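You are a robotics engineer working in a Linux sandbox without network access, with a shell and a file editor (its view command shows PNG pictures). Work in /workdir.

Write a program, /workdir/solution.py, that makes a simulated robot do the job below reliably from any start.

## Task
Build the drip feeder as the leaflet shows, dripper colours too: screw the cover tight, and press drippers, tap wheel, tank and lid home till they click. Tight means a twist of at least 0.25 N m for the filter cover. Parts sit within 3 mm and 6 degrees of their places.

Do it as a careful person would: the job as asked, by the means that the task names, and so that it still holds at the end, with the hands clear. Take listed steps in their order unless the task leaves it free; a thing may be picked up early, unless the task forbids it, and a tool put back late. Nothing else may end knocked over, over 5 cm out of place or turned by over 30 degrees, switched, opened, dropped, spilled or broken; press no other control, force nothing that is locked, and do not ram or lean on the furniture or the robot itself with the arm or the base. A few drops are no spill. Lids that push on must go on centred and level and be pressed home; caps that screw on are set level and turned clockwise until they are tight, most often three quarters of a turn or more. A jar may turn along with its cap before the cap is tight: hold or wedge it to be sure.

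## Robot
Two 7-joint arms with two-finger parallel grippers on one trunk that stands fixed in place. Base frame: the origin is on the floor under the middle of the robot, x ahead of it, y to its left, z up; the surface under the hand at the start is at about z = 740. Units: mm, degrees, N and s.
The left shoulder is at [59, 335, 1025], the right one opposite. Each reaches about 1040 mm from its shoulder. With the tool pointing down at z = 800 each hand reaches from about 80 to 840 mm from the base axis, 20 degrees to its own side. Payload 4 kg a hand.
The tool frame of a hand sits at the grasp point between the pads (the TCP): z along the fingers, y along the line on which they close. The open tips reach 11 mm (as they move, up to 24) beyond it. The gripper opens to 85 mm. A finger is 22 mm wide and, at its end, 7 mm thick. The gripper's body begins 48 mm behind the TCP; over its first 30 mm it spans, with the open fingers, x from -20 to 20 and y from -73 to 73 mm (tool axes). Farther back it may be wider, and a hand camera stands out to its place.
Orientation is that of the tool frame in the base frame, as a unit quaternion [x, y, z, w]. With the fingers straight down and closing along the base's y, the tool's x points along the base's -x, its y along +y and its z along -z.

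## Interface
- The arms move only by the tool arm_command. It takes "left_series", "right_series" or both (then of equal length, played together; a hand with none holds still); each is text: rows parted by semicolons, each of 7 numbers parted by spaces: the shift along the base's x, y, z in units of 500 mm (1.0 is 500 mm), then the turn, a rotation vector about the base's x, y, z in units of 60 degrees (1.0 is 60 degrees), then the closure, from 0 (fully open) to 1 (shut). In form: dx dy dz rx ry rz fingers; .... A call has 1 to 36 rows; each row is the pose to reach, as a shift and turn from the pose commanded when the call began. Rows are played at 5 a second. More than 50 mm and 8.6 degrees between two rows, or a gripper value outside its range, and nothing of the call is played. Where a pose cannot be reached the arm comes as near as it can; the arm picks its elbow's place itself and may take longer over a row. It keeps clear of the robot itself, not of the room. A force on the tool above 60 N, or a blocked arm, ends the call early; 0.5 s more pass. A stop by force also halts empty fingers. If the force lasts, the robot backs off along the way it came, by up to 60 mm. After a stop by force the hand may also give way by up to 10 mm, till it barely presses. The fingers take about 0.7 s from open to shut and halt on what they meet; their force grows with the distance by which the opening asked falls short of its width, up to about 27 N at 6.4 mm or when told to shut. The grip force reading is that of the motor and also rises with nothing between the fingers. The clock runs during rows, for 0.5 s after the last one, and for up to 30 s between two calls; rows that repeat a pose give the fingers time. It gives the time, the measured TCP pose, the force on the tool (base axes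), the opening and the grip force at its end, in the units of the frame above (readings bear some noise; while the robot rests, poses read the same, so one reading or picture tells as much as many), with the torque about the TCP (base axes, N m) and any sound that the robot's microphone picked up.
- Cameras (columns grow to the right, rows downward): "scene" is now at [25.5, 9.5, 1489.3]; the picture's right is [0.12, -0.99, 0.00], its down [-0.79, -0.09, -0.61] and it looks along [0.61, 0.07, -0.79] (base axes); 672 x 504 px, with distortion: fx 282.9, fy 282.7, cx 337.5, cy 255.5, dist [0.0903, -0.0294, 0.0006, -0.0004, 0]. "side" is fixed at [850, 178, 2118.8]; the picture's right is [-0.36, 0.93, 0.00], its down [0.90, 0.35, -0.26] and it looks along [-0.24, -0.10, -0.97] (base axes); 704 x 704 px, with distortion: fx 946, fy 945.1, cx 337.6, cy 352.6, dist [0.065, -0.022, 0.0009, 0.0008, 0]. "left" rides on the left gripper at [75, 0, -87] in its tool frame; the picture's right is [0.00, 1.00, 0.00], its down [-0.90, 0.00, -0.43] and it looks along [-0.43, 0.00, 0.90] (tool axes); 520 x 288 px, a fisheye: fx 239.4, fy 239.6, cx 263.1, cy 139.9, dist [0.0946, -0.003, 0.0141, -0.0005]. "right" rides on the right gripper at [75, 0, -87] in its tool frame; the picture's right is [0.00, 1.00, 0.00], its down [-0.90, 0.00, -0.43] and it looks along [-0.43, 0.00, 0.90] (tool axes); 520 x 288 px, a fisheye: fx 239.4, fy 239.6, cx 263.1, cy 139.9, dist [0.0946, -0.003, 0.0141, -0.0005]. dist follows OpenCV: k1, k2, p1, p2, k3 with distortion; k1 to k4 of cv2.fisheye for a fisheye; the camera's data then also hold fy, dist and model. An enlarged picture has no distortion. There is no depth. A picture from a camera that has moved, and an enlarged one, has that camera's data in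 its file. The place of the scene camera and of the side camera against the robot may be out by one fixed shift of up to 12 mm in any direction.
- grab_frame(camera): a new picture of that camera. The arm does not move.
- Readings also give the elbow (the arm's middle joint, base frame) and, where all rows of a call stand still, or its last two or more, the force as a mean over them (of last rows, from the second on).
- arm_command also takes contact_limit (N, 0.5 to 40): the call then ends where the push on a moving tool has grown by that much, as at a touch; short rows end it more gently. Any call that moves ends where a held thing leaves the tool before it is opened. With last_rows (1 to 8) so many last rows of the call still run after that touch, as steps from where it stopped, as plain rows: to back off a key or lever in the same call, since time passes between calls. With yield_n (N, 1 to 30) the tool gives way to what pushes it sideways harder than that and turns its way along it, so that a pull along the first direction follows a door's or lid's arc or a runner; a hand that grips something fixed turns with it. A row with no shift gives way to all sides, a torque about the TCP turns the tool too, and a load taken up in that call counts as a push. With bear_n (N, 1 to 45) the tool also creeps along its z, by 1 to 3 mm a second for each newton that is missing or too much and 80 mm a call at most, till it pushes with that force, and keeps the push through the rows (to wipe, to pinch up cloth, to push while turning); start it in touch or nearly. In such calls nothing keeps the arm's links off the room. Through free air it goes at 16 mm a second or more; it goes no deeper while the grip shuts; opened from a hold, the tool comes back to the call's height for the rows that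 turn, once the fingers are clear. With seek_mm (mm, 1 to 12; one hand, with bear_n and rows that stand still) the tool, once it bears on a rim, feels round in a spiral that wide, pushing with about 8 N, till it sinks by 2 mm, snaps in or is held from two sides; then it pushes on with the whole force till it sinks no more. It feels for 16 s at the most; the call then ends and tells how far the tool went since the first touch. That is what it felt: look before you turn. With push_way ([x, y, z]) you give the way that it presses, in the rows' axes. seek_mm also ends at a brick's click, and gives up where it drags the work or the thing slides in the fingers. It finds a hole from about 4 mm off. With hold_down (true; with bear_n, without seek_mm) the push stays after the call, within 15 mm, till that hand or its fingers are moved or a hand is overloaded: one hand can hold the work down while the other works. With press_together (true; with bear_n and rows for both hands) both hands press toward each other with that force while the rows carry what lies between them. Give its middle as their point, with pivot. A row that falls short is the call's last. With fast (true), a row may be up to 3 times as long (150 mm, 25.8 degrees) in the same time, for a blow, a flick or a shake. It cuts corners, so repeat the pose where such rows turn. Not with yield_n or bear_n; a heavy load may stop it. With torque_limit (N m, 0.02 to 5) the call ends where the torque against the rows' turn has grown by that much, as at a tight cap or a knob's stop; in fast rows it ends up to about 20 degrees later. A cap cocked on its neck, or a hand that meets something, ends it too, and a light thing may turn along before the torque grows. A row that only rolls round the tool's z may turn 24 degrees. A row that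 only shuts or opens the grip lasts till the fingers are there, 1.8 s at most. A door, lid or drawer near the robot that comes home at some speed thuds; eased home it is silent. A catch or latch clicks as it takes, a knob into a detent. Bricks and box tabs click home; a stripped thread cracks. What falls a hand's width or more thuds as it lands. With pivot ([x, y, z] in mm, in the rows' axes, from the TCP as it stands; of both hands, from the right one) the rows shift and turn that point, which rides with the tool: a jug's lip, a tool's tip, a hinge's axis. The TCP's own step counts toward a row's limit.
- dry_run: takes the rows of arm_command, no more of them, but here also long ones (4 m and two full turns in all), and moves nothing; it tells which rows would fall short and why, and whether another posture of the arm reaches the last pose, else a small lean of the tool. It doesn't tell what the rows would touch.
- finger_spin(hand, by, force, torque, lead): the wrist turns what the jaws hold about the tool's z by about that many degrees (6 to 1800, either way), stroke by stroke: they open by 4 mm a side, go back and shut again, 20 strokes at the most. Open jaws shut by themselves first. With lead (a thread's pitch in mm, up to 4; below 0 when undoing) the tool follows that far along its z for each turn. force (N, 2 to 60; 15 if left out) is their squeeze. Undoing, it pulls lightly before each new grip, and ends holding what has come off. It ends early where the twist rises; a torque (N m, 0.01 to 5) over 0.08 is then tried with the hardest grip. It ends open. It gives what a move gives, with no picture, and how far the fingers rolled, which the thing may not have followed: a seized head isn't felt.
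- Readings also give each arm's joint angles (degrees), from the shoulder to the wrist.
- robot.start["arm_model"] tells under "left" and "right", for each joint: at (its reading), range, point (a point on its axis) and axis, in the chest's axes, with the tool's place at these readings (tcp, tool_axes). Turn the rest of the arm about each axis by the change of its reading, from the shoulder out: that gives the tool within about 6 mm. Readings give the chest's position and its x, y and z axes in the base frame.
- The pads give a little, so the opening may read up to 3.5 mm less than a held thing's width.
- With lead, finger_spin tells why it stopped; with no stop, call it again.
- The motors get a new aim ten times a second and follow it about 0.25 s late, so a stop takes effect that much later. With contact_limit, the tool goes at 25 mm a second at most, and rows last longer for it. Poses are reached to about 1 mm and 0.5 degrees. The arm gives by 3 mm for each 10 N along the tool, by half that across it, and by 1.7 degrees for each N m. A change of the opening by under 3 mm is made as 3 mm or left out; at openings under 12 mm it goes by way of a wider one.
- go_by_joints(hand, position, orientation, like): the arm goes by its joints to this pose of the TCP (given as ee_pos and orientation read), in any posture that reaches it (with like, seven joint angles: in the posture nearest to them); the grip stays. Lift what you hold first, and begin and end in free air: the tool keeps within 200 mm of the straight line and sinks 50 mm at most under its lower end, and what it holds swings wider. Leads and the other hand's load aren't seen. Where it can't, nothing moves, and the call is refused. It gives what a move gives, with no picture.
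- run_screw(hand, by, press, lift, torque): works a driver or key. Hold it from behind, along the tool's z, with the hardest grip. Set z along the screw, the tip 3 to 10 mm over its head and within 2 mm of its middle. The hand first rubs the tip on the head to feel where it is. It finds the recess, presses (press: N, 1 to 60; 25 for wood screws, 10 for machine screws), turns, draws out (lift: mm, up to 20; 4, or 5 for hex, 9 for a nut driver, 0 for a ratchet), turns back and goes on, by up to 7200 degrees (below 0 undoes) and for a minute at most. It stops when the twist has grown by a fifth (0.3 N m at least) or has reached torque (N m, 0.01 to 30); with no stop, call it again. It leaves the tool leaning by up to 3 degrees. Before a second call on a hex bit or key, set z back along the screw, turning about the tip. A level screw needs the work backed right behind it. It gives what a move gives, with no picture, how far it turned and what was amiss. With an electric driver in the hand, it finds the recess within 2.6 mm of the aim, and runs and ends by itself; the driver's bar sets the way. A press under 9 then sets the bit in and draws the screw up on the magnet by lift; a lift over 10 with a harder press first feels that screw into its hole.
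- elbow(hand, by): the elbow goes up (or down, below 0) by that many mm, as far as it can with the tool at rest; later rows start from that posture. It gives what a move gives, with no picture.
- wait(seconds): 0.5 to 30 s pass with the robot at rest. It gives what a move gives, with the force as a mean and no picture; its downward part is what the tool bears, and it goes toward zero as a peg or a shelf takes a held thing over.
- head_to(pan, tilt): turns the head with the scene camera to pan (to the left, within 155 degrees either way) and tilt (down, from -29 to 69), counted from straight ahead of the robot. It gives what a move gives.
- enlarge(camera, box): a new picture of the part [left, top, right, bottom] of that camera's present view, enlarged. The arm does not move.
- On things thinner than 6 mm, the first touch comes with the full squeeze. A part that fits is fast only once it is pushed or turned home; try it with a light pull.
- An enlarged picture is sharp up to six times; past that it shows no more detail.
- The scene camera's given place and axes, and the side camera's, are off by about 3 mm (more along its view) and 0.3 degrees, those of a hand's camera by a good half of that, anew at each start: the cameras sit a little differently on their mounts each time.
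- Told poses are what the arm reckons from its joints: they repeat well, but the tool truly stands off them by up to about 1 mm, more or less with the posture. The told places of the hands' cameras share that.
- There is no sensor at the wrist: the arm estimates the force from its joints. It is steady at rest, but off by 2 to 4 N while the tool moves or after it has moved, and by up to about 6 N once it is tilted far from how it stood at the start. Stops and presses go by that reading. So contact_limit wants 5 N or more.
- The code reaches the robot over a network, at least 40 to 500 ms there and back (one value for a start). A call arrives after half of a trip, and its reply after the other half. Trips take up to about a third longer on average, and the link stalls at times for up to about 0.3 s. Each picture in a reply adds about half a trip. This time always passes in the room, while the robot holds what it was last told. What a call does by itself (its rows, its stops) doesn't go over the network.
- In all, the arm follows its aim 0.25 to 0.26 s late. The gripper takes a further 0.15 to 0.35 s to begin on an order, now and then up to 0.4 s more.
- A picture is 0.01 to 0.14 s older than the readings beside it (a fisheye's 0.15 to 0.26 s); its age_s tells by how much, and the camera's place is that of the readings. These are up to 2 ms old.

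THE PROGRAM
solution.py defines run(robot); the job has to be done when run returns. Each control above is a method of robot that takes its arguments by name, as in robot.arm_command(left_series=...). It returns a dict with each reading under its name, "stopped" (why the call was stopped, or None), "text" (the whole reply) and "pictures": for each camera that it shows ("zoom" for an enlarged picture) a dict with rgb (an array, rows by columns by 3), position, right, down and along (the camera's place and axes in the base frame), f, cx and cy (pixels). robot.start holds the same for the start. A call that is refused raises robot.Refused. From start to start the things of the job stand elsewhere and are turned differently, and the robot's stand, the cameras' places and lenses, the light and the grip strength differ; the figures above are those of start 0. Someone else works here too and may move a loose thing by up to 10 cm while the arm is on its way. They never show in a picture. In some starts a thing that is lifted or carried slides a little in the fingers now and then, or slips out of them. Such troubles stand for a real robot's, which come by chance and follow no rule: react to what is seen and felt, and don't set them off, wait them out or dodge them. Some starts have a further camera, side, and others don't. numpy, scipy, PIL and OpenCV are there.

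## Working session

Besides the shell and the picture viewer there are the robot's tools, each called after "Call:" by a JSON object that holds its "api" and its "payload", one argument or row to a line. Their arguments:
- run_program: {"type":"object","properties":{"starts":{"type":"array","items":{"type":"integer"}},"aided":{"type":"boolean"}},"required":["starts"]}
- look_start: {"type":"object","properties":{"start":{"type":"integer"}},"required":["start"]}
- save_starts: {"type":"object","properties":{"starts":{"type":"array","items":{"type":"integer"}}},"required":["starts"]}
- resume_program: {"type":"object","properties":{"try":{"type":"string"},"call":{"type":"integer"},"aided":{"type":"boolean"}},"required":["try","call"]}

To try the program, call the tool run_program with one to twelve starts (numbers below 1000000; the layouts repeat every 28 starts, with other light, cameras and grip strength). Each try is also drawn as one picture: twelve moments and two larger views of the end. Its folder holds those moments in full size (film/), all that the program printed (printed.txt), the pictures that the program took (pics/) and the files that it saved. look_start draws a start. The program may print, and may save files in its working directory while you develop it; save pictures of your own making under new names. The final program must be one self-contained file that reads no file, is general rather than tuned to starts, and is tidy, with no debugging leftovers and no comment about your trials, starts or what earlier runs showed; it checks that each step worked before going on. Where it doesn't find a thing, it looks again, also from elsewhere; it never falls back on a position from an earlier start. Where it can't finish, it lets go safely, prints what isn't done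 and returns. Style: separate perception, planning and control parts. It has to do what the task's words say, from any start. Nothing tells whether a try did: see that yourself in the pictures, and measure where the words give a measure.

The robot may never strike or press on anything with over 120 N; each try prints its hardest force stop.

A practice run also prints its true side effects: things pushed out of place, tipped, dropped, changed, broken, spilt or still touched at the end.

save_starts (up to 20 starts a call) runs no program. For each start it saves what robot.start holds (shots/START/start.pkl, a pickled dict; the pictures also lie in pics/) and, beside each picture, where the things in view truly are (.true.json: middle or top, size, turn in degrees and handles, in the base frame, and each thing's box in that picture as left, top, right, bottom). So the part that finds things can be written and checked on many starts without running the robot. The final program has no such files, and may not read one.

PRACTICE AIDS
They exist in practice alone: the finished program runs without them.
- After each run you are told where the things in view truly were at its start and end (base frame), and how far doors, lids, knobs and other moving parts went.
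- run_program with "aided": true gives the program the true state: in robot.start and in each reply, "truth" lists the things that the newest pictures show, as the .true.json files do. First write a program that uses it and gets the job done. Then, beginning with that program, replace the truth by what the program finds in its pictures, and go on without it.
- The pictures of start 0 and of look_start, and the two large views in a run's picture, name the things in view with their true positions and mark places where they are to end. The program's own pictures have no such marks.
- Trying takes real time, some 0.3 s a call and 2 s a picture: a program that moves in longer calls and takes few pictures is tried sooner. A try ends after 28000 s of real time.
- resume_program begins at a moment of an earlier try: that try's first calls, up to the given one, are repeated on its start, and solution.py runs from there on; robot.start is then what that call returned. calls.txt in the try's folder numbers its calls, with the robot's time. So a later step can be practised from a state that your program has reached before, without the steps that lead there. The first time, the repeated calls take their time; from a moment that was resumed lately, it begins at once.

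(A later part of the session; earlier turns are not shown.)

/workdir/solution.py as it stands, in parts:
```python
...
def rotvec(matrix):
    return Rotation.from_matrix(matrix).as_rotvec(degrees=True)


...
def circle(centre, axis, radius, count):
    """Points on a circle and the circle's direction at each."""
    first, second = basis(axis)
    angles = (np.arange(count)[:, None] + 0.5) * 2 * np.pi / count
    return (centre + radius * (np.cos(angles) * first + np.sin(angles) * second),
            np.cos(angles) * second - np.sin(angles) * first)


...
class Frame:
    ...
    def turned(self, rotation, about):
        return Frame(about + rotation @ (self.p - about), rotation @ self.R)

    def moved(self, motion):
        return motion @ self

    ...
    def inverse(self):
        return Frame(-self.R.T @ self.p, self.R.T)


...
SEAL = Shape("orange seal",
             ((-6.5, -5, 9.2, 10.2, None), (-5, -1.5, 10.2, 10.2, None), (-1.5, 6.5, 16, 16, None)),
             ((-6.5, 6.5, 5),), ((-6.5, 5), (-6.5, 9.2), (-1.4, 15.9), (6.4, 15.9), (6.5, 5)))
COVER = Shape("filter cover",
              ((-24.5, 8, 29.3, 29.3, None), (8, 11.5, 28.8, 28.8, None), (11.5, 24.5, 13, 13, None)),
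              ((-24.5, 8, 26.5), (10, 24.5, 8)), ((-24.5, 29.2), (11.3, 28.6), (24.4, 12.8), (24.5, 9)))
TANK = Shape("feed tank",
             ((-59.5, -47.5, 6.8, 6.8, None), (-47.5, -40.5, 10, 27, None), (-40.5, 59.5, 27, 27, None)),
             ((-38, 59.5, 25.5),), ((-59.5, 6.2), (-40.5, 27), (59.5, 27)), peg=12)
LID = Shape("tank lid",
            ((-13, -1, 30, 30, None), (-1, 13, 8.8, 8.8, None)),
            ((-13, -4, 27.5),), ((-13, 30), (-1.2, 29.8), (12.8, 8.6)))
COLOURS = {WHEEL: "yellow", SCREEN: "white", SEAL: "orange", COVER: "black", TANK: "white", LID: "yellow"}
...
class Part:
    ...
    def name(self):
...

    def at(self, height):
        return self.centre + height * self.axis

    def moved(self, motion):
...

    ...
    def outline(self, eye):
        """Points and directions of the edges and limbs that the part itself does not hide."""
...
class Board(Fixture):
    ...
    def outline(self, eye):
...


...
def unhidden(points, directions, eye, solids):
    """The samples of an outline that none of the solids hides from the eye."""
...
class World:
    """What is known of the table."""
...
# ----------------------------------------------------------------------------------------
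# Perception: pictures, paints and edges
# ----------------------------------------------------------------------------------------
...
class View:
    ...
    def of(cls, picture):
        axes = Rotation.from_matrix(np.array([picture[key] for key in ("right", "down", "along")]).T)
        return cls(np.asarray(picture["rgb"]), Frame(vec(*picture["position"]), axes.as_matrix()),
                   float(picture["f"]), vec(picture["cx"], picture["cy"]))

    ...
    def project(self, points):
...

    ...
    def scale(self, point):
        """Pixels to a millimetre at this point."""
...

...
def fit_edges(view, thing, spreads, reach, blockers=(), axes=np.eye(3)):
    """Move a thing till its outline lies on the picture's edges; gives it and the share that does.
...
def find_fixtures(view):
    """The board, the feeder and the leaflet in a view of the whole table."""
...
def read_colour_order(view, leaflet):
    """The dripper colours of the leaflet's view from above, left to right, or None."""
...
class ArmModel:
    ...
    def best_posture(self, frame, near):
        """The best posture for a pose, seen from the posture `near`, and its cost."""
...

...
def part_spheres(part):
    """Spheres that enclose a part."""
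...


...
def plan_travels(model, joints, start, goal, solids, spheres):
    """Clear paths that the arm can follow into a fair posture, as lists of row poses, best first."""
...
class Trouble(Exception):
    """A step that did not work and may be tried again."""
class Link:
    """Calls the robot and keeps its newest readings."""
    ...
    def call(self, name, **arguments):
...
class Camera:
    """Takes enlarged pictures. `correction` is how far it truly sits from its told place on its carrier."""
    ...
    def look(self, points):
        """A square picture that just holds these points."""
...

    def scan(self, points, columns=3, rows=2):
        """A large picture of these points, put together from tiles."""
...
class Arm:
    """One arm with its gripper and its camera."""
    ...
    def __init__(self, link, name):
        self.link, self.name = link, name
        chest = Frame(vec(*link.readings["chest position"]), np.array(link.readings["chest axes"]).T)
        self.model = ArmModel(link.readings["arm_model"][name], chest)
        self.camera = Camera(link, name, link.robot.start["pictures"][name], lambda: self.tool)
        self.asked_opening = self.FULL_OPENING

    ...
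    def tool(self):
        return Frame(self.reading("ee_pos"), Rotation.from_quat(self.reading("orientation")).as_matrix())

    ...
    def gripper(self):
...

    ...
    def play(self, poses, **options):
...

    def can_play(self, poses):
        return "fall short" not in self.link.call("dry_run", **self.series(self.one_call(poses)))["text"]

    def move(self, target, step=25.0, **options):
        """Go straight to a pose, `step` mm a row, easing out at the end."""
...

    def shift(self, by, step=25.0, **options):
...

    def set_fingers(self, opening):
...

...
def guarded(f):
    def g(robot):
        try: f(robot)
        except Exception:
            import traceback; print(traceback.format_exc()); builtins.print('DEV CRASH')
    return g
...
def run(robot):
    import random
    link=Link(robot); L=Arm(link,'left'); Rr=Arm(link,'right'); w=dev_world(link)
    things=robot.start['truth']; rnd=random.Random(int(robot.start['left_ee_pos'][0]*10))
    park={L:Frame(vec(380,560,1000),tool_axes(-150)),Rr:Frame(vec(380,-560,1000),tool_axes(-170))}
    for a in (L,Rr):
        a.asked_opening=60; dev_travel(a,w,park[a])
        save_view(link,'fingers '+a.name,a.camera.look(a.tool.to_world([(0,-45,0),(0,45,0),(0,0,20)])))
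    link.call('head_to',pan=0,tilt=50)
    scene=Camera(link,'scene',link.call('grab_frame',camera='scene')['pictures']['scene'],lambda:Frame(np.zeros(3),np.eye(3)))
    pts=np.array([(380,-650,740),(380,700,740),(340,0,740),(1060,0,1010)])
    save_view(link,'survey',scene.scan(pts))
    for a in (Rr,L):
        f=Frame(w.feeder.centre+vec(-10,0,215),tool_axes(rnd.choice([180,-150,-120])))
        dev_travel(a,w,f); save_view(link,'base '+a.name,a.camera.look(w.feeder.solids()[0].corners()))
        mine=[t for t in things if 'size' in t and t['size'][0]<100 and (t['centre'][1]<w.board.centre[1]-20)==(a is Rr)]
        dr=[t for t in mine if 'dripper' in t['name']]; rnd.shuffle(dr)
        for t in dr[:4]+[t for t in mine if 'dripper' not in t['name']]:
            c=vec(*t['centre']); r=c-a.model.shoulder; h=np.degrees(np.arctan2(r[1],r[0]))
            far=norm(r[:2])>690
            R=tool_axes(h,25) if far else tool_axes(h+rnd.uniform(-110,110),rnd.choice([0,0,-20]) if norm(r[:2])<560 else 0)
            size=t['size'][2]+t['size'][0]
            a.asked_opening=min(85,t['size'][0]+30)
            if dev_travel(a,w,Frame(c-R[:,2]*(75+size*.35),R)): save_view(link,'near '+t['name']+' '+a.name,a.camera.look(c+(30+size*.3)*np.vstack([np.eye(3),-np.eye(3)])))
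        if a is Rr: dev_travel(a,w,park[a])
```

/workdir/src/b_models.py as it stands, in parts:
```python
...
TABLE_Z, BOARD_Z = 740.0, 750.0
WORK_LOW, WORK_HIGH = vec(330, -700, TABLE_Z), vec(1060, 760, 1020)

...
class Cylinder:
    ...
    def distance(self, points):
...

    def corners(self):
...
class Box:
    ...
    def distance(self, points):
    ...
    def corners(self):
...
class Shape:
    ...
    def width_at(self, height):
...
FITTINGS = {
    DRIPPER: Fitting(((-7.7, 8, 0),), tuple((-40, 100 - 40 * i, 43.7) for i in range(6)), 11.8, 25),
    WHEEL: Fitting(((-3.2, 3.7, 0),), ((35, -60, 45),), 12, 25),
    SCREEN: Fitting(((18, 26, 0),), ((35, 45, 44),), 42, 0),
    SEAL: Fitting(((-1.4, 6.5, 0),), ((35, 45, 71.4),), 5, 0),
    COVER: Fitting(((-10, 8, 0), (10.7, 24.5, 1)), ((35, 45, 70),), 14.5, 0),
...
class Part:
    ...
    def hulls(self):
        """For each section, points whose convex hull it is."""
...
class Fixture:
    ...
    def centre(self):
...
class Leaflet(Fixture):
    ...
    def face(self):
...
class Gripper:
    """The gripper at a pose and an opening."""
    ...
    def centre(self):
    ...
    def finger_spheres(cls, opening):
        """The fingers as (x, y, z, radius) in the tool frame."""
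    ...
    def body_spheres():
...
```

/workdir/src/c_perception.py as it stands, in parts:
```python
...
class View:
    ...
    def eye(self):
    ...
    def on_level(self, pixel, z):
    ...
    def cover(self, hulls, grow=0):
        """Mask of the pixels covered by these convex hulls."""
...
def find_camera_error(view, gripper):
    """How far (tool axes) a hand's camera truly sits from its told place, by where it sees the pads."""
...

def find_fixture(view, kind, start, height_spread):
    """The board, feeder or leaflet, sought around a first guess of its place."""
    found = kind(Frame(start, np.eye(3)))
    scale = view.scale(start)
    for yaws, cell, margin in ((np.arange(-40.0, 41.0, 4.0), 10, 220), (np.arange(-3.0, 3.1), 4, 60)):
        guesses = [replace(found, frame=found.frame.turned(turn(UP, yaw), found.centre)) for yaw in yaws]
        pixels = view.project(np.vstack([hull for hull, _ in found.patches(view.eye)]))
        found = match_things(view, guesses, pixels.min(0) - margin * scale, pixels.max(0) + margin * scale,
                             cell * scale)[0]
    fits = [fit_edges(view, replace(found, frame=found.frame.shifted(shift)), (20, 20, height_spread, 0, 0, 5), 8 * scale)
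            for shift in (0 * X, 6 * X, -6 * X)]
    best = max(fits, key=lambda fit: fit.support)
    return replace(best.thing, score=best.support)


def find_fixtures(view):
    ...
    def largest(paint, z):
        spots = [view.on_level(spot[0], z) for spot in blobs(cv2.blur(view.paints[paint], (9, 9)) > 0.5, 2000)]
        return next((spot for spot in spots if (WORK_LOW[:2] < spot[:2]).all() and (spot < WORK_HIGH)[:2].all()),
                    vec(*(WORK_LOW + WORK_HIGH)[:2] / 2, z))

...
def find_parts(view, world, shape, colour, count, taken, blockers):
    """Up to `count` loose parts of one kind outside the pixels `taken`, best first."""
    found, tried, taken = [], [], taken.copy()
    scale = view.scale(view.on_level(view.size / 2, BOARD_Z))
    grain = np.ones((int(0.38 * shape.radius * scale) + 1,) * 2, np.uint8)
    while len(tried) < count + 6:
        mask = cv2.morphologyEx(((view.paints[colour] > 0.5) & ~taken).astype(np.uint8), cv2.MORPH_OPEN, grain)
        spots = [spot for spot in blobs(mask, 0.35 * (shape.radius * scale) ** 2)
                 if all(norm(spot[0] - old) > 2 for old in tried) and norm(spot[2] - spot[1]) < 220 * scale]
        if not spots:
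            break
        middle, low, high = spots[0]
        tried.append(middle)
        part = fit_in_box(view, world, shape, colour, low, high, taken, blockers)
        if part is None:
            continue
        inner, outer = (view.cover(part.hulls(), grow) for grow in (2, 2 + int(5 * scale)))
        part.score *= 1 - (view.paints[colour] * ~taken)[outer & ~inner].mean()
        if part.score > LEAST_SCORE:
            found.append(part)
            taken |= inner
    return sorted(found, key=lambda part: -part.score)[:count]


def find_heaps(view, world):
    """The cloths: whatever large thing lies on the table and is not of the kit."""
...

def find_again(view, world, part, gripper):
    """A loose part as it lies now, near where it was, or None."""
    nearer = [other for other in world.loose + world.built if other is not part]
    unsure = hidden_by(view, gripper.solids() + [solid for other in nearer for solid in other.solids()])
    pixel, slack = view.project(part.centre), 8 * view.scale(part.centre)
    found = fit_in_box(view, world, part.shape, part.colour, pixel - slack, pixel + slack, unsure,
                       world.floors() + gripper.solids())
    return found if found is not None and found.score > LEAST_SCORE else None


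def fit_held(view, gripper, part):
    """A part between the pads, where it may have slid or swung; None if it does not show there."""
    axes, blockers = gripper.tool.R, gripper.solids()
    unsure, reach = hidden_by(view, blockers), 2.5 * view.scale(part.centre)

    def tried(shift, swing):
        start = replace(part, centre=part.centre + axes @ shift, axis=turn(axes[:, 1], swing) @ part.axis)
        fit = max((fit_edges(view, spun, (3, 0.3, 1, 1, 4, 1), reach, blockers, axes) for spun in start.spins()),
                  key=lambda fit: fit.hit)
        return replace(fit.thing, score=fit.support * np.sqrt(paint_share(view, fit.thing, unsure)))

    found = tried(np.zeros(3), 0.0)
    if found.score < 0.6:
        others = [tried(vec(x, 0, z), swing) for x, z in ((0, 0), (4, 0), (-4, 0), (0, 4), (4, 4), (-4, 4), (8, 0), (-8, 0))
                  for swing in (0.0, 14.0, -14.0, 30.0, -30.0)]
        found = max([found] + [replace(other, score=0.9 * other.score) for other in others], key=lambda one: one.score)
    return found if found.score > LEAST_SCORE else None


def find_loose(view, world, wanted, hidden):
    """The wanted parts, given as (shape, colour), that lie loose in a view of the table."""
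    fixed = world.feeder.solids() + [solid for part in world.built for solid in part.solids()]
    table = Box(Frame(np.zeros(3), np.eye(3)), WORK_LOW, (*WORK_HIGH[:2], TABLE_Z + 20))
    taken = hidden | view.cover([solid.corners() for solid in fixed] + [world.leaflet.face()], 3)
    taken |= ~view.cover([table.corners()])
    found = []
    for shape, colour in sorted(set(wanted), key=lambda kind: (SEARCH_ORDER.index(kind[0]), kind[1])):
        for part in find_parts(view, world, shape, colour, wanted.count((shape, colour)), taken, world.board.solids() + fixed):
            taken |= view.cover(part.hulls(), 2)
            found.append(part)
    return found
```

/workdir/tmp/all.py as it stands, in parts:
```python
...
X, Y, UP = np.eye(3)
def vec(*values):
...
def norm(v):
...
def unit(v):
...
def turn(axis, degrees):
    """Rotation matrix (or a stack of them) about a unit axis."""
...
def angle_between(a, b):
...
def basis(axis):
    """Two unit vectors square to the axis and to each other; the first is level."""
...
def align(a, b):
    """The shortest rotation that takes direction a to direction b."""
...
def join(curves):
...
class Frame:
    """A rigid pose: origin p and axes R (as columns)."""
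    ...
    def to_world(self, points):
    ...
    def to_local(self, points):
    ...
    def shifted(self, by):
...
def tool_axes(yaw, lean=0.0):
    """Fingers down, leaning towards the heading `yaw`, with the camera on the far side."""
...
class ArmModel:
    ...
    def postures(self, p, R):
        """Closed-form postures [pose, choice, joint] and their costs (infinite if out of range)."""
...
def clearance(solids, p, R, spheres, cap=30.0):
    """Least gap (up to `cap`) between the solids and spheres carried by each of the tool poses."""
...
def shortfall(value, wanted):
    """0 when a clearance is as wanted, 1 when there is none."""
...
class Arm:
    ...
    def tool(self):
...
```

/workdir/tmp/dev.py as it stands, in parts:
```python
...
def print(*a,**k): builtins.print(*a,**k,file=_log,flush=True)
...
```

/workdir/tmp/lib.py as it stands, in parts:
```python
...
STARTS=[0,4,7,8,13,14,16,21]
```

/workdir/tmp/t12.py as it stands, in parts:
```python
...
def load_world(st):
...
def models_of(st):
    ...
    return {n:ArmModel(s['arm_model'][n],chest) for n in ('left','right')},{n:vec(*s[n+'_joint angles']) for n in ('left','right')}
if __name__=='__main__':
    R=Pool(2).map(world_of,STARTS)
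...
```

View /workdir/tmp/m1.png

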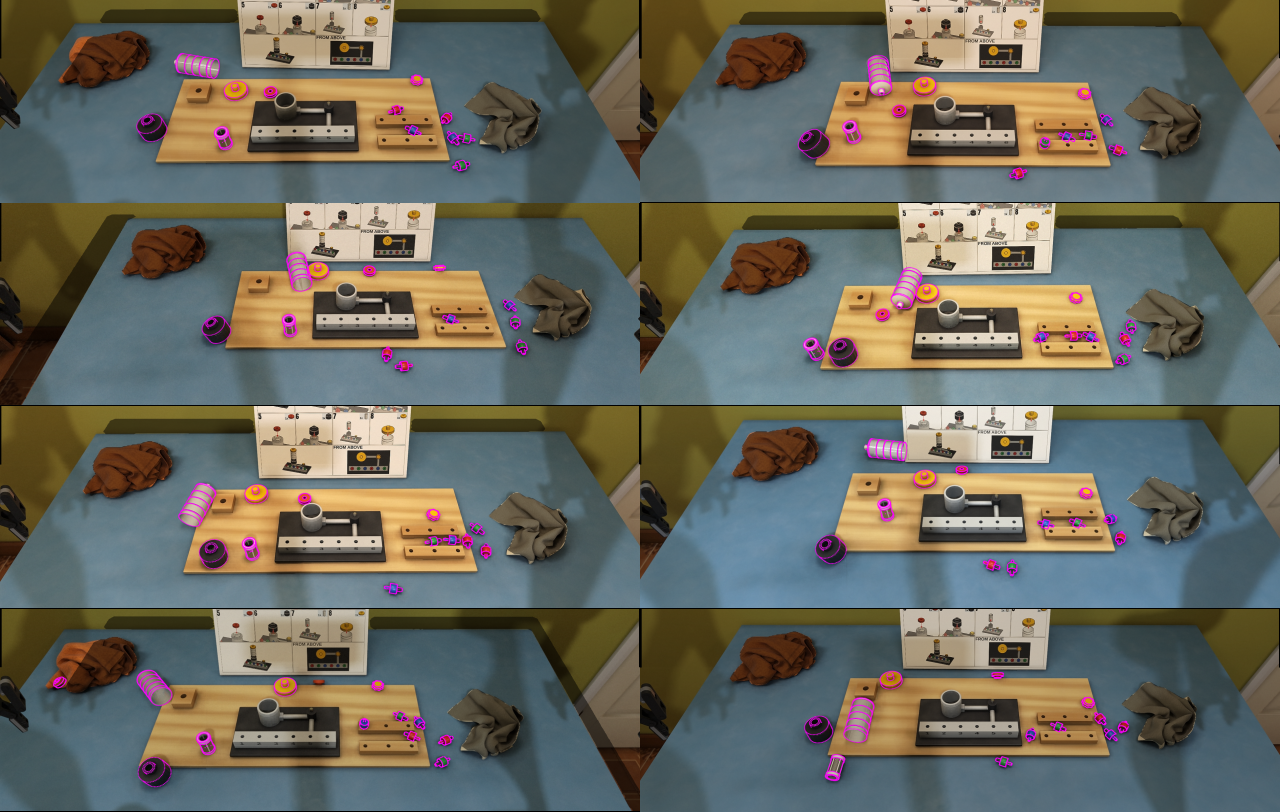

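```bash
cd /workdir && python3 - <<'E'
p='src/c_perception.py'; s=open(p).read()
s=s.replace("int(0.38 * shape.radius * scale)","int(0.38 * min(shape.radius, shape.half) * scale)")
s=s.replace('''                 if all(norm(spot[0] - old) > 2 for old in tried) and norm(spot[2] - spot[1]) < 220 * scale]''',
'''                 if all(norm(spot[0] - old) > 2 for old in tried) and norm(spot[2] - spot[1]) < 220 * scale
                 and in_work_area(view.on_level(spot[0], BOARD_Z))]''')
s=s.replace('''    table = Box(Frame(np.zeros(3), np.eye(3)), WORK_LOW, (*WORK_HIGH[:2], TABLE_Z + 20))
    taken = hidden | view.cover([solid.corners() for solid in fixed] + [world.leaflet.face()], 3)
    taken |= ~view.cover([table.corners()])
''','''    taken = hidden | view.cover([solid.corners() for solid in fixed] + [world.leaflet.face()], 3)
''')
s=s.replace('''        return next((spot for spot in spots if (WORK_LOW[:2] < spot[:2]).all() and (spot < WORK_HIGH)[:2].all()),
                    vec(*(WORK_LOW + WORK_HIGH)[:2] / 2, z))''','''        return next(filter(in_work_area, spots), vec(*(WORK_LOW + WORK_HIGH)[:2] / 2, z))''')
s=s.replace('''def find_fixture(view, kind''','''def in_work_area(point):
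    return (WORK_LOW < point)[:2].all() and (point < WORK_HIGH)[:2].all()


def find_fixture(view, kind''')
open(p,'w').write(s)
p='src/b_models.py'; s=open(p).read()
s=s.replace("vec(330, -700, TABLE_Z), vec(1060, 760, 1020)","vec(300, -700, TABLE_Z), vec(1000, 760, 1020)")
open(p,'w').write(s)
E
cat > src/e2_grasps.py <<'E'


# ----------------------------------------------------------------------------------------
# Planning: grasps
# ----------------------------------------------------------------------------------------

STANDOFF = 70.0     # how far back from a grasp the hand stops to look
HOVER = 22.0        # how far above its mate's rim a part is held to be lined up
FINGER_ROOM = 3.0   # how far each finger opens to let go
ROOMS = ((8.0, 0.0), (5.0, 0.5), (2.8, 1.5))   # gaps for the open fingers beside a part, and their costs
AZIMUTHS = np.arange(0.0, 360.0, 10.0)


@dataclass(eq=False)
class Holds:
    """Ways to hold a part by its sides, all with the same lean of the tool from the part's axis."""
    lean: float
    width: float
    middles: np.ndarray   # of the part, in the tool frame
    costs: np.ndarray

    def poses(self, part):
        """Tool places [hold, azimuth] and tool axes [azimuth], all round the part's axis."""
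        R = np.array([*basis(part.axis), part.axis]).T @ turn(UP, AZIMUTHS) @ tool_axes(0.0, self.lean)
        return part.centre - (R @ self.middles.T).transpose(2, 0, 1), R

    def only(self, chosen):
        return replace(self, middles=self.middles[chosen], costs=self.costs[chosen])


@dataclass
class Grasp:
    """Which hand takes a part and where, how wide it opens for it, and where it takes it to."""
    arm: str
    part: Part
    tool: Frame
    width: float
    opening: float
    goal: Frame
    cost: float

    @property
    def standoff(self):
        return self.tool.shifted(-STANDOFF * self.tool.R[:, 2])


@cache
def list_holds(shape):
    """Holds with enough of the pads on the part and nothing else of the gripper near it, best first."""
    groups = {}
    leans = (-55.0, -45.0, -35.0, -24.0, -12.0, 0.0, 10.0, 20.0, 32.0, 45.0, 57.0, 67.0, 77.0, 87.0)
    for (low, high, band_cost), lean in itertools.product(FITTINGS[shape].bands, leans):
        width, axis = shape.width_at((low + high) / 2), turn(Y, -lean) @ -UP
        tip, spheres = Gripper.tip(width), np.vstack([Gripper.finger_spheres(width + 4), Gripper.body_spheres()])
        for aside, depth in itertools.product((-7, -3.5, 0, 3.5, 7), (0.5, 2, 4, 6, 9, 13)):
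            middle = vec(aside, 0, tip - depth) - axis * (low + high) / 2
            line = middle + np.linspace(low, high, 24)[:, None] * axis
            contact = np.clip(np.minimum(11 - np.abs(line[:, 0]), tip - line[:, 2]) / 4, 0, 1).mean() * (high - low)
            solids = Part(shape, "", middle, axis).solids()
            if contact > 3 and clearance(solids, np.zeros((1, 3)), np.eye(3)[None], spheres)[0] > 1.2:
                cost = band_cost + 3 * shortfall(contact, min(high - low, 14)) + abs(aside) / 14
                groups.setdefault((lean, width), []).append((middle, cost + max(lean / 60, -lean / 30)))
    holds = [Holds(*key, *map(np.array, zip(*group))) for key, group in groups.items()]
    return sorted(holds, key=lambda group: group.costs.min())


class GraspPlanner:
    """Weighs the ways to move one part: by room for the hand, the arm's posture and the way it has to go."""

    def __init__(self, world, arms, part):
        self.world, self.arms, self.part = world, arms, part
        self.solids = world.solids(without=part)

    def finger_costs(self, p, R, width, room):
        spheres = np.vstack([Gripper.finger_spheres(opening) for opening in (width, min(width + 2 * room, 85))])
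        gaps, cloth = clearance(self.solids, p, R, spheres, 4.0), clearance(self.world.heaps, p, R, spheres, 8.0)
        return np.where(gaps > 0.7, 3 * shortfall(gaps, 4) ** 2 + np.minimum(3 * shortfall(cloth, 8), 9), np.inf)

    def hand_costs(self, arm, p, R, back):
        """Costs of reaching these poses and those `back` from them, and the postures that it takes."""
        gaps, cloth = (np.minimum(*(clearance(solids, one, R, Gripper.body_spheres(), 20.0) for one in (p, p + back)))
                       for solids in (self.solids, self.world.heaps))
        room = np.where(gaps > 6, 3 * shortfall(gaps, 20) ** 2 + np.minimum(2 * shortfall(cloth, 20), 9), np.inf)
        (joints, there), (_, before) = arm.model.postures(p, R), arm.model.postures(p + back, R)
        worst = np.maximum(there, before)
        return room + worst.min(1), joints[np.arange(len(p)), worst.argmin(1)]

    def rate(self, arm, p, R, back, width, rooms):
        """For tool places [hold, way] and axes [way]: costs, the best gaps for the fingers, and postures [way]."""
        hand, joints = self.hand_costs(arm, p.mean(0), R, back)
        costs, gaps = np.full(p.shape[:2], np.inf), np.zeros(p.shape[:2])
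        holds, ways = np.nonzero(np.isfinite(hand) & np.ones((len(p), 1), bool))
        for room, extra in rooms[::-1]:
            if len(holds):
                cost = hand[ways] + extra + self.finger_costs(p[holds, ways], R[ways], width, room)
                better = cost < costs[holds, ways]
                holds, ways = holds[better], ways[better]
                costs[holds, ways], gaps[holds, ways] = cost[better], room
        return costs, gaps, joints

    def rate_taking(self, arm, p, R, width):
        costs, gaps, joints = self.rate(arm, p, R, -STANDOFF * R[:, :, 2], width, ROOMS)
        return costs + np.abs(joints - arm.joints).max(-1) / 200, np.minimum(width + 2 * gaps, 85), joints

    def fitting(self, seat, bound=np.inf, like=None):
        """The best grasp that brings the part in one go to where `seat` shows it, if it costs under `bound`."""
        best, rise = None, (FITTINGS[seat.shape].entry + HOVER) * UP
        for holds, arm in itertools.product(list_holds(seat.shape), self.arms):
            if holds.costs.min() >= bound or (like and not self.is_like(holds, like)):
                continue
            holds = holds.only(holds.costs < bound)
            p, R = holds.poses(self.part)
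            taking, openings, joints = self.rate_taking(arm, p, R, holds.width)
            taking += holds.costs[:, None]
            chosen = np.flatnonzero(taking.min(1) < bound)
            if not len(chosen):
                continue
            goal_p, goal_R = holds.only(chosen).poses(seat)
            leaving, _, goal_joints = self.rate(arm, goal_p, goal_R, rise, holds.width, [(FINGER_ROOM, 0.0)])
            total = taking[chosen, :, None] + leaving[:, None] + np.abs(joints[:, None] - goal_joints).max(-1) / 150
            h, a, b = np.unravel_index(total.argmin(), total.shape)
            if total[h, a, b] < bound:
                bound = total[h, a, b]
                best = Grasp(arm.name, self.part, Frame(p[chosen[h], a], R[a]), holds.width, openings[chosen[h], a],
                             Frame(goal_p[h, b], goal_R[b]), bound)
        return best

    @staticmethod
    def is_like(holds, grasp):
        axis = grasp.part.axis @ grasp.tool.R
        return holds.width == grasp.width and angle_between(axis, turn(Y, -holds.lean) @ -UP) < 1

    def pinches(self):
        """Poses in which the level fingers close on two opposite spots of the part: (place, axes, width, cost)."""
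        points = np.vstack(self.part.hulls())
        points = np.vstack([points + share * (np.roll(points, 24, 0) - points) * (np.arange(len(points)) % 48 >= 24)[:, None]
                            for share in np.linspace(0, 0.9, 10)])
        for yaw, lean in itertools.product(AZIMUTHS, (0.0, 20.0, -20.0, 40.0)):
            R = tool_axes(yaw, lean)
            local = (points - self.part.centre) @ R
            for aside, depth in itertools.product((0, -4, 4), (3, 5, 7.5)):
                between = local[(np.abs(local[:, 0] - aside) < 11) & (local[:, 2] < depth)]
                low, high = (between[np.abs(between[:, 1] - end) < 0.3].mean(0)
                             for end in (between[:, 1].min(), between[:, 1].max()))
                width, middle, skew = high[1] - low[1], (low + high) / 2, angle_between(high - low, Y)
                inset = min(min(11 - abs(spot[0] - aside), depth - spot[2]) for spot in (low, high))
                if width < 72 and skew < 42 and inset > 1.5:
                    cost = skew / 12 + norm(middle[::2]) / 8 + 2 * shortfall(inset, 5) + abs(lean) / 40
                    yield self.part.centre + R @ vec(aside, middle[1], depth - Gripper.tip(width)), R, width, cost

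    def open_place(self, arm):
        """The nearest spot on the bare table that has room all round and is in easy reach."""
        spots = np.array([(x, y, TABLE_Z + 8) for x in range(390, 680, 15) for y in range(-480, 481, 15)], float)
        room = np.min([solid.distance(spots) for solid in self.solids[1:] + self.world.heaps], 0)
        reach = norm((spots - arm.model.shoulder)[:, :2])
        costs = 12 * shortfall(room, self.part.shape.half + 45) + np.abs(reach - 450) / 150 + norm(spots - self.part.centre) / 200
        return spots[costs.argmin()]

    def shifting(self, bound=np.inf):
        """The best grasp that takes the part out into the open and lays it down there, if it costs under `bound`."""
        part, best = self.part, None
        lying = abs(part.axis[2]) < 0.7 or part.shape.peg
        level = align(part.axis, unit(part.axis * vec(1, 1, 0) + 1e-6 * X) if lying else UP * np.sign(part.axis[2]))
        height = TABLE_Z + 1.5 - np.vstack(replace(part, centre=np.zeros(3), axis=level @ part.axis).hulls())[:, 2].min()
        spins = turn(UP, AZIMUTHS) @ level
        pinches = sorted(self.pinches(), key=lambda pinch: pinch[3])
        for arm, (p, R, width, cost) in itertools.product(self.arms, pinches):
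            if cost >= bound or not np.isfinite(self.finger_costs(p[None], R[None], width, ROOMS[-1][0])[0]):
                continue
            taking, openings, joints = self.rate_taking(arm, p[None, None], R[None], width)
            if cost + taking[0, 0] >= bound:
                continue
            place = vec(*self.open_place(arm)[:2], height)
            goal_p, goal_R = place + spins @ (p - part.centre), spins @ R
            leaving, goal_joints = self.hand_costs(arm, goal_p, goal_R, HOVER * UP)
            facing = (spins @ part.axis) @ unit(arm.model.shoulder - place)
            total = cost + taking[0, 0] + leaving + np.abs(joints - goal_joints).max(-1) / 150 + 0.4 * (1 - facing)
            if total.min() < bound:
                bound, b = total.min(), total.argmin()
                best = Grasp(arm.name, part, Frame(p, R), width, openings[0, 0], Frame(goal_p[b], goal_R[b]), bound)
        return best
E
cat > tmp/t13.py <<'E'
from t12 import *
from types import SimpleNamespace
def seat_of(w,p,i=0): return replace(p,centre=w.feeder.frame.to_world(FITTINGS[p.shape].places[i]),axis=UP)
def desc(g,t):
    p=g.part; ax=g.tool.R.T@p.axis
    return f'{g.arm[0]} c{g.cost:.1f} ax {ax.round(1)} mid {g.tool.to_local(p.centre).round(1)} w{g.width:.0f}/{g.opening:.0f} z {g.tool.R[:,2].round(1)} to {g.goal.p.round()} gz {g.goal.R[:,2].round(1)} {time.time()-t:.1f}s'
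def one(st):
    w=load_world(st); models,q=models_of(st); out=[f'== {st}']
    arms=[SimpleNamespace(name=n,model=models[n],joints=q[n]) for n in models]
    for k,p in enumerate(sorted(w.loose,key=lambda p:list(FITTINGS).index(p.shape))):
        t=time.time(); s=seat_of(w,p,k if k<6 else 0); P=GraspPlanner(w,arms,p)
        g=P.fitting(s)
        if g is None:
            g=P.shifting()
            out.append(f'{p.name:14} NONE {p.centre.round()} {p.axis} '+(desc(g,t) if g else 'STUCK'))
        elif V: out.append(f'{p.name:14} '+desc(g,t))
        w.loose.remove(p); w.built.append(s)
    return '\n'.join(out)
V=len(sys.argv)>1
if __name__=='__main__':
    for r in Pool(2).map(one,[int(a) for a in sys.argv[1:]] or STARTS): print(r)
E
export OMP_NUM_THREADS=1 OPENBLAS_NUM_THREADS=1; python3 tmp/t12.py; time python3 tmp/t13.py
```

```text
0 2 12 [83, 69, 86, 85, 83, 66, 88, 75, 88, 61, 69, 83]
4 3 12 [78, 74, 78, 69, 86, 79, 91, 75, 90, 66, 45, 69]
7 3 12 [84, 72, 88, 82, 80, 80, 83, 57, 85, 68, 67, 77]
8 2 12 [69, 66, 85, 83, 80, 71, 87, 76, 88, 61, 70, 71]
13 2 12 [87, 80, 85, 80, 81, 77, 91, 75, 81, 63, 80, 79]
14 2 12 [74, 72, 80, 72, 82, 73, 87, 75, 68, 61, 82, 59]
16 3 12 [76, 63, 80, 73, 78, 69, 87, 72, 63, 65, 73, 81]
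21 2 12 [80, 75, 90, 79, 80, 75, 86, 76, 59, 65, 84, 78]
== 0
blue dripper   NONE [ 522. -301.  750.] [0.91 0.42 0.02] r c1.4 ax [ 0.1  1.  -0. ] mid [ 4.   0.  17.7] w39/55 z [ 0.  0. -1.] to [ 438. -393.  770.] gz [-0. -0. -1.] 2.1s
blue dripper   NONE [ 537. -205.  760.] [-0.52 -0.86  0.02] r c3.5 ax [ 0.5 -0.9 -0. ] mid [-0.  -0.2 20.1] w36/52 z [ 0.  0. -1.] to [390. -30. 772.] gz [ 0.  0. -1.] 1.8s
red dripper    NONE [ 582. -297.  750.] [-0.73  0.69 -0.01] r c1.5 ax [ 0.6 -0.6  0.5] mid [-4.   0.1 19. ] w26/42 z [-0.1  0.6 -0.8] to [ 455. -353.  769.] gz [-0.3  0.6 -0.8] 1.3s
red dripper    NONE [ 601. -170.  760.] [-0.34  0.94 -0.01] r c1.1 ax [0.2 1.  0. ] mid [ 0.   0.1 17.7] w39/55 z [ 0.  0. -1.] to [390. -30. 770.] gz [-0.  0. -1.] 1.2s
== 4
blue dripper   NONE [ 531. -239.  761.] [0.48 0.88 0.03] r c5.7 ax [-0.5  0.9 -0. ] mid [ 0.   0.2 20.1] w36/46 z [ 0.  0. -1.] to [390. -30. 772.] gz [ 0. -0. -1.] 2.1s
green dripper  NONE [ 535. -290.  760.] [0.22 0.98 0.02] r c1.2 ax [-0.  1. -0.] mid [-4.  -0.  15.2] w39/55 z [ 0.  0. -1.] to [ 431. -420.  767.] gz [-0. -0. -1.] 1.1s
== 7
blue dripper   NONE [ 587. -309.  760.] [-0.45 -0.89  0.02] r c2.8 ax [ 0.4 -0.9 -0. ] mid [-0.  -0.2 18. ] w37/53 z [ 0.  0. -1.] to [ 435. -285.  770.] gz [ 0.  0. -1.] 1.4s
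== 8
blue dripper   NONE [ 539. -291.  760.] [-0.58 -0.82  0.03] STUCK
blue dripper   NONE [ 538. -170.  760.] [ 0.43 -0.9   0.01] r c2.9 ax [-0.4 -0.9 -0. ] mid [-0.  -0.2 18. ] w37/53 z [ 0.  0. -1.] to [390. -30. 770.] gz [-0.  0. -1.] 1.6s
red dripper    NONE [ 543. -248.  760.] [-0.03  1.   -0.01] r c1.3 ax [0. 1. 0.] mid [-4.  -0.  15.2] w39/55 z [ 0.  0. -1.] to [ 446. -405.  767.] gz [-0.  0. -1.] 1.0s
== 13
blue dripper   NONE [ 541. -285.  760.] [0.12 0.99 0.01] STUCK
green dripper  NONE [ 537. -239.  760.] [-0.19  0.98  0.  ] r c1.2 ax [ 0.2  1.  -0. ] mid [ 0.   0.1 17.7] w39/55 z [ 0.  0. -1.] to [390. -30. 770.] gz [ 0. -0. -1.] 1.1s
== 14
blue dripper   NONE [ 580. -172.  761.] [-0.34 -0.94  0.03] r c2.9 ax [ 0.3 -0.9 -0. ] mid [ 4.  -0.1 19.8] w38/54 z [ 0.  0. -1.] to [ 439. -166.  772.] gz [ 0.  0. -1.] 1.6s
green dripper  NONE [ 583. -251.  761.] [-0.52 -0.85  0.03] r c3.7 ax [ 0.5 -0.9 -0. ] mid [-0.  -0.2 20.1] w36/52 z [ 0.  0. -1.] to [ 494. -420.  772.] gz [ 0.  0. -1.] 1.5s
== 16
blue dripper   NONE [ 579. -221.  760.] [0.9  0.43 0.01] r c1.4 ax [-0.1  1.  -0. ] mid [ 4.   0.  17.7] w39/55 z [ 0.  0. -1.] to [394. -29. 770.] gz [ 0. -0. -1.] 2.1s
red dripper    NONE [ 537. -197.  760.] [-0.48 -0.88  0.01] r c3.4 ax [ 0.5 -0.9 -0. ] mid [-0.  -0.2 18. ] w36/52 z [ 0.  0. -1.] to [ 450. -300.  770.] gz [ 0.  0. -1.] 1.6s
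== 21
blue dripper   NONE [ 562. -144.  760.] [-0.94  0.33 -0.  ] r c0.9 ax [-0. -1.  0.] mid [ 4.   0.  17.7] w39/55 z [ 0.  0. -1.] to [ 436. -154.  770.] gz [-0. -0. -1.] 1.7s
green dripper  NONE [ 587. -215.  761.] [0.47 0.88 0.03] r c3.4 ax [-0.5  0.9 -0. ] mid [ 0.   0.2 18. ] w36/52 z [ 0.  0. -1.] to [435. -90. 770.] gz [ 0. -0. -1.] 1.3s
red dripper    NONE [ 614. -327.  760.] [0.91 0.42 0.01] r c1.2 ax [-0.1  1.  -0. ] mid [ 4.   0.  17.7] w39/55 z [ 0.  0. -1.] to [ 499. -407.  770.] gz [-0. -0. -1.] 1.6s
real	1m2.729s
user	1m58.434s
sys	0m3.187s
```

```bash
cd /workdir && cat > src/g_task.py <<'E'


# ----------------------------------------------------------------------------------------
# Control: building the feeder
# ----------------------------------------------------------------------------------------

SURVEY_CORNERS = np.array([(380, -650, TABLE_Z), (380, 700, TABLE_Z), (340, 0, TABLE_Z), (1060, 0, 1010)])
CUBE = np.vstack([np.eye(3), -np.eye(3)])


class Builder:
    def __init__(self, robot):
        self.link = Link(robot)
        self.arms = {name: Arm(self.link, name) for name in ("left", "right")}
        self.head = None
        self.world = None
        self.seats = []

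    def travel(self, arm, goal, load=None):
        """Bring a hand to a pose by a clear way. `load` is the part in it, in the tool frame."""
        spheres = np.vstack([Gripper.finger_spheres(max(arm.asked_opening, arm.opening)), Gripper.body_spheres()]
                            + ([part_spheres(load)] if load else []))
        solids = self.world.solids() + self.world.heaps if self.world else []
        for rows in plan_travels(arm.model, arm.joints, arm.tool, goal, solids, spheres):
            if arm.can_play(rows):
                reply = arm.play(rows + rows[-1:] * 2)
                if reply["stopped"]:
                    raise Trouble(reply["stopped"])
                return
        raise Trouble("no clear way")

    def park(self, arm):
        place = vec(380, 560 * arm.model.side, 1000)
        if norm(arm.tool.p - place) > 20:
            goals = [Frame(place, tool_axes(yaw)) for yaw in AZIMUTHS]
            rated = [arm.model.best_posture(goal, arm.joints) for goal in goals]
            self.travel(arm, goals[np.argmin([cost + np.abs(joints - arm.joints).max() / 100 for joints, cost in rated])])

    def take_turn(self, name):
        for arm in self.arms.values():
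            if arm.name != name:
                self.park(arm)
        return self.arms[name]

    def prepare(self):
        for arm in self.arms.values():
            arm.asked_opening = 60
            self.park(arm)
            view = arm.camera.look(arm.tool.to_world([(0, -45, 0), (0, 45, 0), (0, 0, 20)]))
            error = find_camera_error(view, arm.gripper)
            if error is not None:
                arm.camera.correction = error
        self.link.call("head_to", pan=0, tilt=50)
        picture = self.link.call("grab_frame", camera="scene")["pictures"]["scene"]
        self.head = Camera(self.link, "scene", picture, lambda: Frame(np.zeros(3), np.eye(3)))
        view = self.head.scan(SURVEY_CORNERS)
        board, feeder, leaflet = find_fixtures(view)
        colours = read_colour_order(view, leaflet)
        self.world = World(board, feeder, leaflet)
        arm = self.arms["right"]
        self.travel(arm, Frame(vec(*feeder.centre[:2] - (20, 0), BOARD_Z + 200), tool_axes(180)))
        close = arm.camera.look(feeder.solids()[0].corners())
        true = find_fixture(close, Feeder, vec(*feeder.centre[:2], BOARD_Z), 1)
        self.head.correction = true.centre - feeder.centre
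        motion = Frame(self.head.correction, np.eye(3))
        view.frame = motion @ view.frame
        self.world = World(board.moved(motion), true, leaflet.moved(motion))
        for shape, fitting in FITTINGS.items():
            for i, place in enumerate(fitting.places):
                self.seats.append(Part(shape, COLOURS.get(shape) or colours[i], true.frame.to_world(place), UP))
        self.world.loose = find_loose(view, self.world, [(seat.shape, seat.colour) for seat in self.seats], False)
        self.world.heaps = find_heaps(view, self.world)

    def survey(self):
        for arm in self.arms.values():
            self.park(arm)
        view = self.head.scan(SURVEY_CORNERS)
        self.world.loose = find_loose(view, self.world, [(seat.shape, seat.colour) for seat in self.seats], False)

    def choose(self, shape):
        """The best grasp for a part of this shape, and its seat; no seat if the part is only to be shifted."""
        best, parts = (None, None), [part for part in self.world.loose if part.shape is shape]
        for part in parts:
            seat = next(seat for seat in self.seats if seat.name == part.name)
            grasp = GraspPlanner(self.world, self.arms.values(), part).fitting(seat, best[0].cost if best[0] else 11)
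            best = (grasp, seat) if grasp else best
        for part in parts if best[0] is None else ():
            grasp = GraspPlanner(self.world, self.arms.values(), part).shifting(best[0].cost if best[0] else 20)
            best = (grasp, None) if grasp else best
        if best[0] is None:
            raise Trouble("no grasp")
        return best

    def look_again(self, arm, part):
        view = arm.camera.look(part.centre + (part.shape.half + part.shape.radius + 15) * CUBE)
        found = find_again(view, self.world, part, arm.gripper)
        self.world.loose.remove(part)
        if found is None:
            raise Trouble(f"the {part.name} is no longer there")
        self.world.loose.append(found)
        return found

    def fetch(self, grasp, seat):
        arm = self.take_turn(grasp.arm)
        for _ in range(3):
            arm.asked_opening = grasp.opening
            self.travel(arm, grasp.standoff)
            planner = GraspPlanner(self.world, [arm], self.look_again(arm, grasp.part))
            grasp = planner.fitting(seat, grasp.cost + 2, like=grasp) if seat else planner.shifting(grasp.cost + 2)
            if grasp is None:
                return None
            if norm(grasp.standoff.p - arm.tool.p) < 30 and norm(rotvec(grasp.tool.R @ arm.tool.R.T)) < 25:
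                break
        arm.asked_opening = grasp.opening
        arm.move(grasp.tool.shifted(-28 * grasp.tool.R[:, 2]))
        if arm.move(grasp.tool, 5, contact_limit=8)["stopped"] and norm(arm.tool.p - grasp.tool.p) > 3:
            arm.move(grasp.standoff)
            raise Trouble("the fingers met something")
        arm.set_fingers(grasp.width - (5 if grasp.part.shape is SEAL else 12))
        self.world.loose.remove(grasp.part)
        load = grasp.part.moved(arm.tool.inverse())
        load.centre[1] = 0
        arm.shift(45 * UP, 15)
        if arm.opening < arm.asked_opening + 1:
            raise Trouble("nothing in the fingers")
        return arm, grasp, load

    def line_up(self, arm, load, seat):
        """The tool pose that puts the held part in its seat, from a look at both."""
        part = load.moved(arm.tool)
        view = arm.camera.look(np.vstack(part.hulls() + [seat.at(-seat.shape.half) + 45 * CUBE]))
        part = fit_held(view, arm.gripper, part)
        if part is None:
            raise Trouble("the part does not show in the fingers")
        mate = self.world.built[-1] if seat.shape in (SEAL, TANK, LID) else self.world.feeder
        blockers = arm.gripper.solids() + part.solids() + [s for other in self.world.built if other is not mate for s in other.solids()]
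        fit = fit_edges(view, mate, (2, 2, 0.7, 0, 0, 0.3), 2.5 * view.scale(seat.centre), blockers)
        anchor = mate.centre if mate is not self.world.feeder else seat.centre
        target = seat.centre + (fit.thing.centre - mate.centre) * vec(1, 1, 0)
        home = arm.tool.turned(align(part.axis, UP), part.centre).shifted(target - part.centre)
        return home, part.moved(arm.tool.inverse()), replace(seat, centre=target)

    def install(self, arm, grasp, load, seat):
        fitting = FITTINGS[seat.shape]
        self.travel(arm, grasp.goal.shifted((fitting.entry + HOVER) * UP), load)
        home, load, target = self.line_up(arm, load, seat)
        arm.move(home.shifted((fitting.entry + 8) * UP), 10)
        home, load, target = self.line_up(arm, load, seat)
        arm.move(home.shifted((fitting.entry + 5) * UP), 10)
        arm.move(home.shifted(-6 * UP), 2.5, contact_limit=6)
        note("touch", arm.tool.p - home.p)
        if fitting.push:
            arm.play([arm.tool] * 8, bear_n=fitting.push, push_way=[0, 0, -1])
            note("pressed", arm.tool.p - home.p)
        arm.set_fingers(grasp.width + 2 * FINGER_ROOM)
        note("released", arm.tool.p - home.p)
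        if seat.shape is COVER:
            self.link.call("finger_spin", hand=arm.name, by=720, force=40, torque=0.4, lead=3)
        arm.shift(50 * unit(UP - arm.tool.R[:, 2]), 12)
        arm.play([arm.tool] * 2)
        view = arm.camera.look(np.vstack(target.hulls() + [target.centre + 25 * CUBE]))
        blockers = arm.gripper.solids() + self.world.solids()[1:]
        fits = [fit_edges(view, spun.moved(Frame(dz * UP, np.eye(3))), (0.3, 0.3, 4, 1, 1, 15), 2 * view.scale(target.centre), blockers)
                for spun in target.spins() for dz in (-4, 0, 4, 8)]
        fit = max(fits, key=lambda fit: fit.hit)
        note("seated", fit.thing.centre - seat.centre, fit.thing.axis, fit.support)
        self.seats.remove(seat)
        self.world.built.append(replace(seat, centre=vec(*seat.centre[:2], fit.thing.centre[2])))

    def lay_down(self, arm, grasp, load):
        self.travel(arm, grasp.goal.shifted(HOVER * UP), load)
        arm.move(grasp.goal, 5, contact_limit=6)
        self.world.loose.append(load.moved(arm.tool))
        arm.set_fingers(arm.opening + 16)
        arm.shift(-STANDOFF * arm.tool.R[:, 2])

    def build(self):
        self.prepare()
        troubles = 0
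        while self.seats and troubles < 4:
            try:
                grasp, seat = self.choose(self.seats[0].shape)
                fetched = self.fetch(grasp, seat)
                if fetched and seat:
                    self.install(*fetched, seat)
                elif fetched:
                    self.lay_down(*fetched)
            except Trouble as trouble:
                note("TROUBLE", trouble)
                troubles += 1
                for arm in self.arms.values():
                    arm.set_fingers(60)
                self.survey()
        for arm in self.arms.values():
            self.park(arm)


def run(robot):
    Builder(robot).build()
E
cat > tmp/dev.py <<'E'

# ---- dev helpers
import builtins,json,time,pickle,traceback
_log=open('log.txt','w')
np.set_printoptions(precision=1,suppress=True,linewidth=200)
def note(*a): builtins.print(*[round(x,2) if isinstance(x,float) else x for x in a],file=_log,flush=True)
def print(*a): note('PRINT',*a); builtins.print(*a)
_S=dict(n=0,calls=0,link=None,views=[])
_call=Link.call
def _dev_call(self,name,**k):
    _S['link']=self; _S['calls']+=1
    try: r=_call(self,name,**k)
    except Trouble as e: note('  REFUSED',e); raise
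    if name in('enlarge','grab_frame','head_to'): return r
    if name=='dry_run':
        if 'fall short' in r['text']: note('  dry',r['text'][:300].replace('\n',' '))
        return r
    hands=[h for h in('left','right') if h+'_series' in k or k.get('hand')==h]
    extra=[l for l in r['text'].split('\n') if l.strip() and not l.startswith(('left_','right_','chest','head','time','left j','right j','truth'))]
    opts={a:b for a,b in k.items() if not a.endswith('series') and a not in('hand','position','orientation','like')}
    for h in hands or ['right']:
        rows=k[h+'_series'].count(';')+1 if h+'_series' in k else name
        note(f"  #{_S['calls']} t{r['time']:.0f} {h[0]} {rows}",*[f'{a}={b}' for a,b in opts.items()],'p',vec(*r[h+'_ee_pos']),'F',vec(*r[h+'_wrist_force']),'Tz',r[h+'_torque'][2],'o',r[h+'_opening'],'g',r[h+'_grasp_force'],*(['STOP',r['stopped']] if r['stopped'] else []),*extra)
    return r
Link.call=_dev_call
def _save(view,tag,things=(),blockers=(),**data):
    n=_S['n']; _S['n']+=1
    im=np.clip((view.rgb[:,:,::-1]/255.)**.8*255,0,255).astype(np.uint8).copy()
    for t in things:
        if t is None: continue
        for p in view.project(unhidden(*t.outline(view.eye),view.eye,blockers)[0]): cv2.circle(im,tuple(np.round(p*16).astype(int)),14,(255,0,255),-1,cv2.LINE_AA,4)
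    cv2.putText(im,f'{n} {tag}',(4,22),0,.75,(0,255,255),2)
    cv2.imwrite(f'd{n:03d}.jpg',im)
    def plain(x):
        if isinstance(x,Part): return ('Part',x.shape.name,x.colour,x.centre,x.axis,x.spoke,x.score)
        if isinstance(x,Gripper): return ('Gripper',x.tool.p,x.tool.R,x.opening)
        if isinstance(x,Fixture): return (type(x).__name__,x.frame.p,x.frame.R,x.score)
        if isinstance(x,World): return ('World',plain(x.board),plain(x.feeder),plain(x.leaflet),[(h.origin,h.cell,h.outline_distance.astype(np.float32)) for h in x.heaps],plain(x.loose),plain(x.built))
        if isinstance(x,list): return [plain(y) for y in x]
        if isinstance(x,Shape): return ('Shape',x.name)
        return x
    pickle.dump(dict(tag=tag,png=cv2.imencode('.png',view.rgb)[1],p=view.frame.p,R=view.frame.R,focal=view.focal,middle=view.middle,truth=_S['link'].readings.get('truth'),**{k:plain(x) for k,x in data.items()}),open(f'd{n:03d}.pkl','wb'))
    return n
def _true(part):
    T=[t for t in _S['link'].readings.get('truth') or [] if t['name']==part.name]
    if not T: return ''
    t=min(T,key=lambda t:norm(part.centre-t['centre'])); return f"err {part.centre-t['centre']} tilt {t['tilt']}/{angle_between(part.axis,UP):.0f}"
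def _hook(name,after):
    owner,_,attr=name.rpartition('.')
    if (attr not in globals()) if not owner else not hasattr(globals()[owner],attr): return
    f=getattr(globals()[owner],attr) if owner else globals()[attr]
    def g(*a,**k):
        t=time.process_time(); r=f(*a,**k); after(r,time.process_time()-t,*a,**k); return r
    setattr(globals()[owner],attr,g) if owner else globals().__setitem__(attr,g)
def _h(r,t,view,world,part,gripper):
    n=_save(view,'again',[r],gripper.solids(),world=world,part=part,gripper=gripper)
    note(f' d{n} again',part.name,*(('moved',r.centre-part.centre,'ax',r.axis.round(2).tolist(),'s',r.score,_true(r)) if r else ('NONE',_true(part))))
_hook('find_again',_h)
def _h(r,t,view,gripper,part):
    n=_save(view,'held',[r],gripper.solids(),part=part,gripper=gripper)
    note(f' d{n} held',*(('slid',(r.centre-part.centre)@gripper.tool.R,'swung',rotvec(align(part.axis,r.axis))@gripper.tool.R,'s',r.score,_true(r)) if r else ('NONE',_true(part))))
_hook('fit_held',_h)
def _h(r,t,view,world,wanted,hidden):
    n=_save(view,'survey',r,world=world,wanted=[(s.name,c) for s,c in wanted])
    note(f' d{n} survey {len(r)}/{len(wanted)} {t:.0f}s',[round(p.score*100) for p in r])
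_hook('find_loose',_h)
def _h(r,t,b,shape,*a):
    g=r[0]; note(f'== {g.part.name} {"fit" if r[1] else "SHIFT"} {g.arm} c{g.cost:.1f} at',g.part.centre,'ax',g.part.axis@g.tool.R,'mid',g.tool.to_local(g.part.centre),'open',g.opening,'z',g.tool.R[:,2],'gz',g.goal.R[:,2],f'{t:.1f}s')
_hook('Builder.choose',_h)
_hook('Builder.prepare',lambda r,t,b: note('prepared head',b.head.correction,'feeder',b.world.feeder.centre,b.world.feeder.score,'board',b.world.board.centre,'cams',*[a.camera.correction for a in b.arms.values()]))
_fe=fit_edges
def _h(r,t,b,arm,load,seat): note('  mate shift',r[2].centre-seat.centre)
_hook('Builder.line_up',_h)
_run=run
def run(robot):
    try: _run(robot)
    except Exception: note(traceback.format_exc()); builtins.print('DEV CRASH')
    note('END cpu',time.process_time())
E
cat > mk.sh <<'E'
#!/bin/bash
cd /workdir; if [ "$1" = final ]; then cat src/*.py > solution.py; else cat src/*.py tmp/dev.py $1 > solution.py; fi; python3 -c "import ast;ast.parse(open('solution.py').read())"; python3 -m pyflakes solution.py 2>/dev/null
E
chmod +x mk.sh; ./mk.sh
```

```text
(no output)
```

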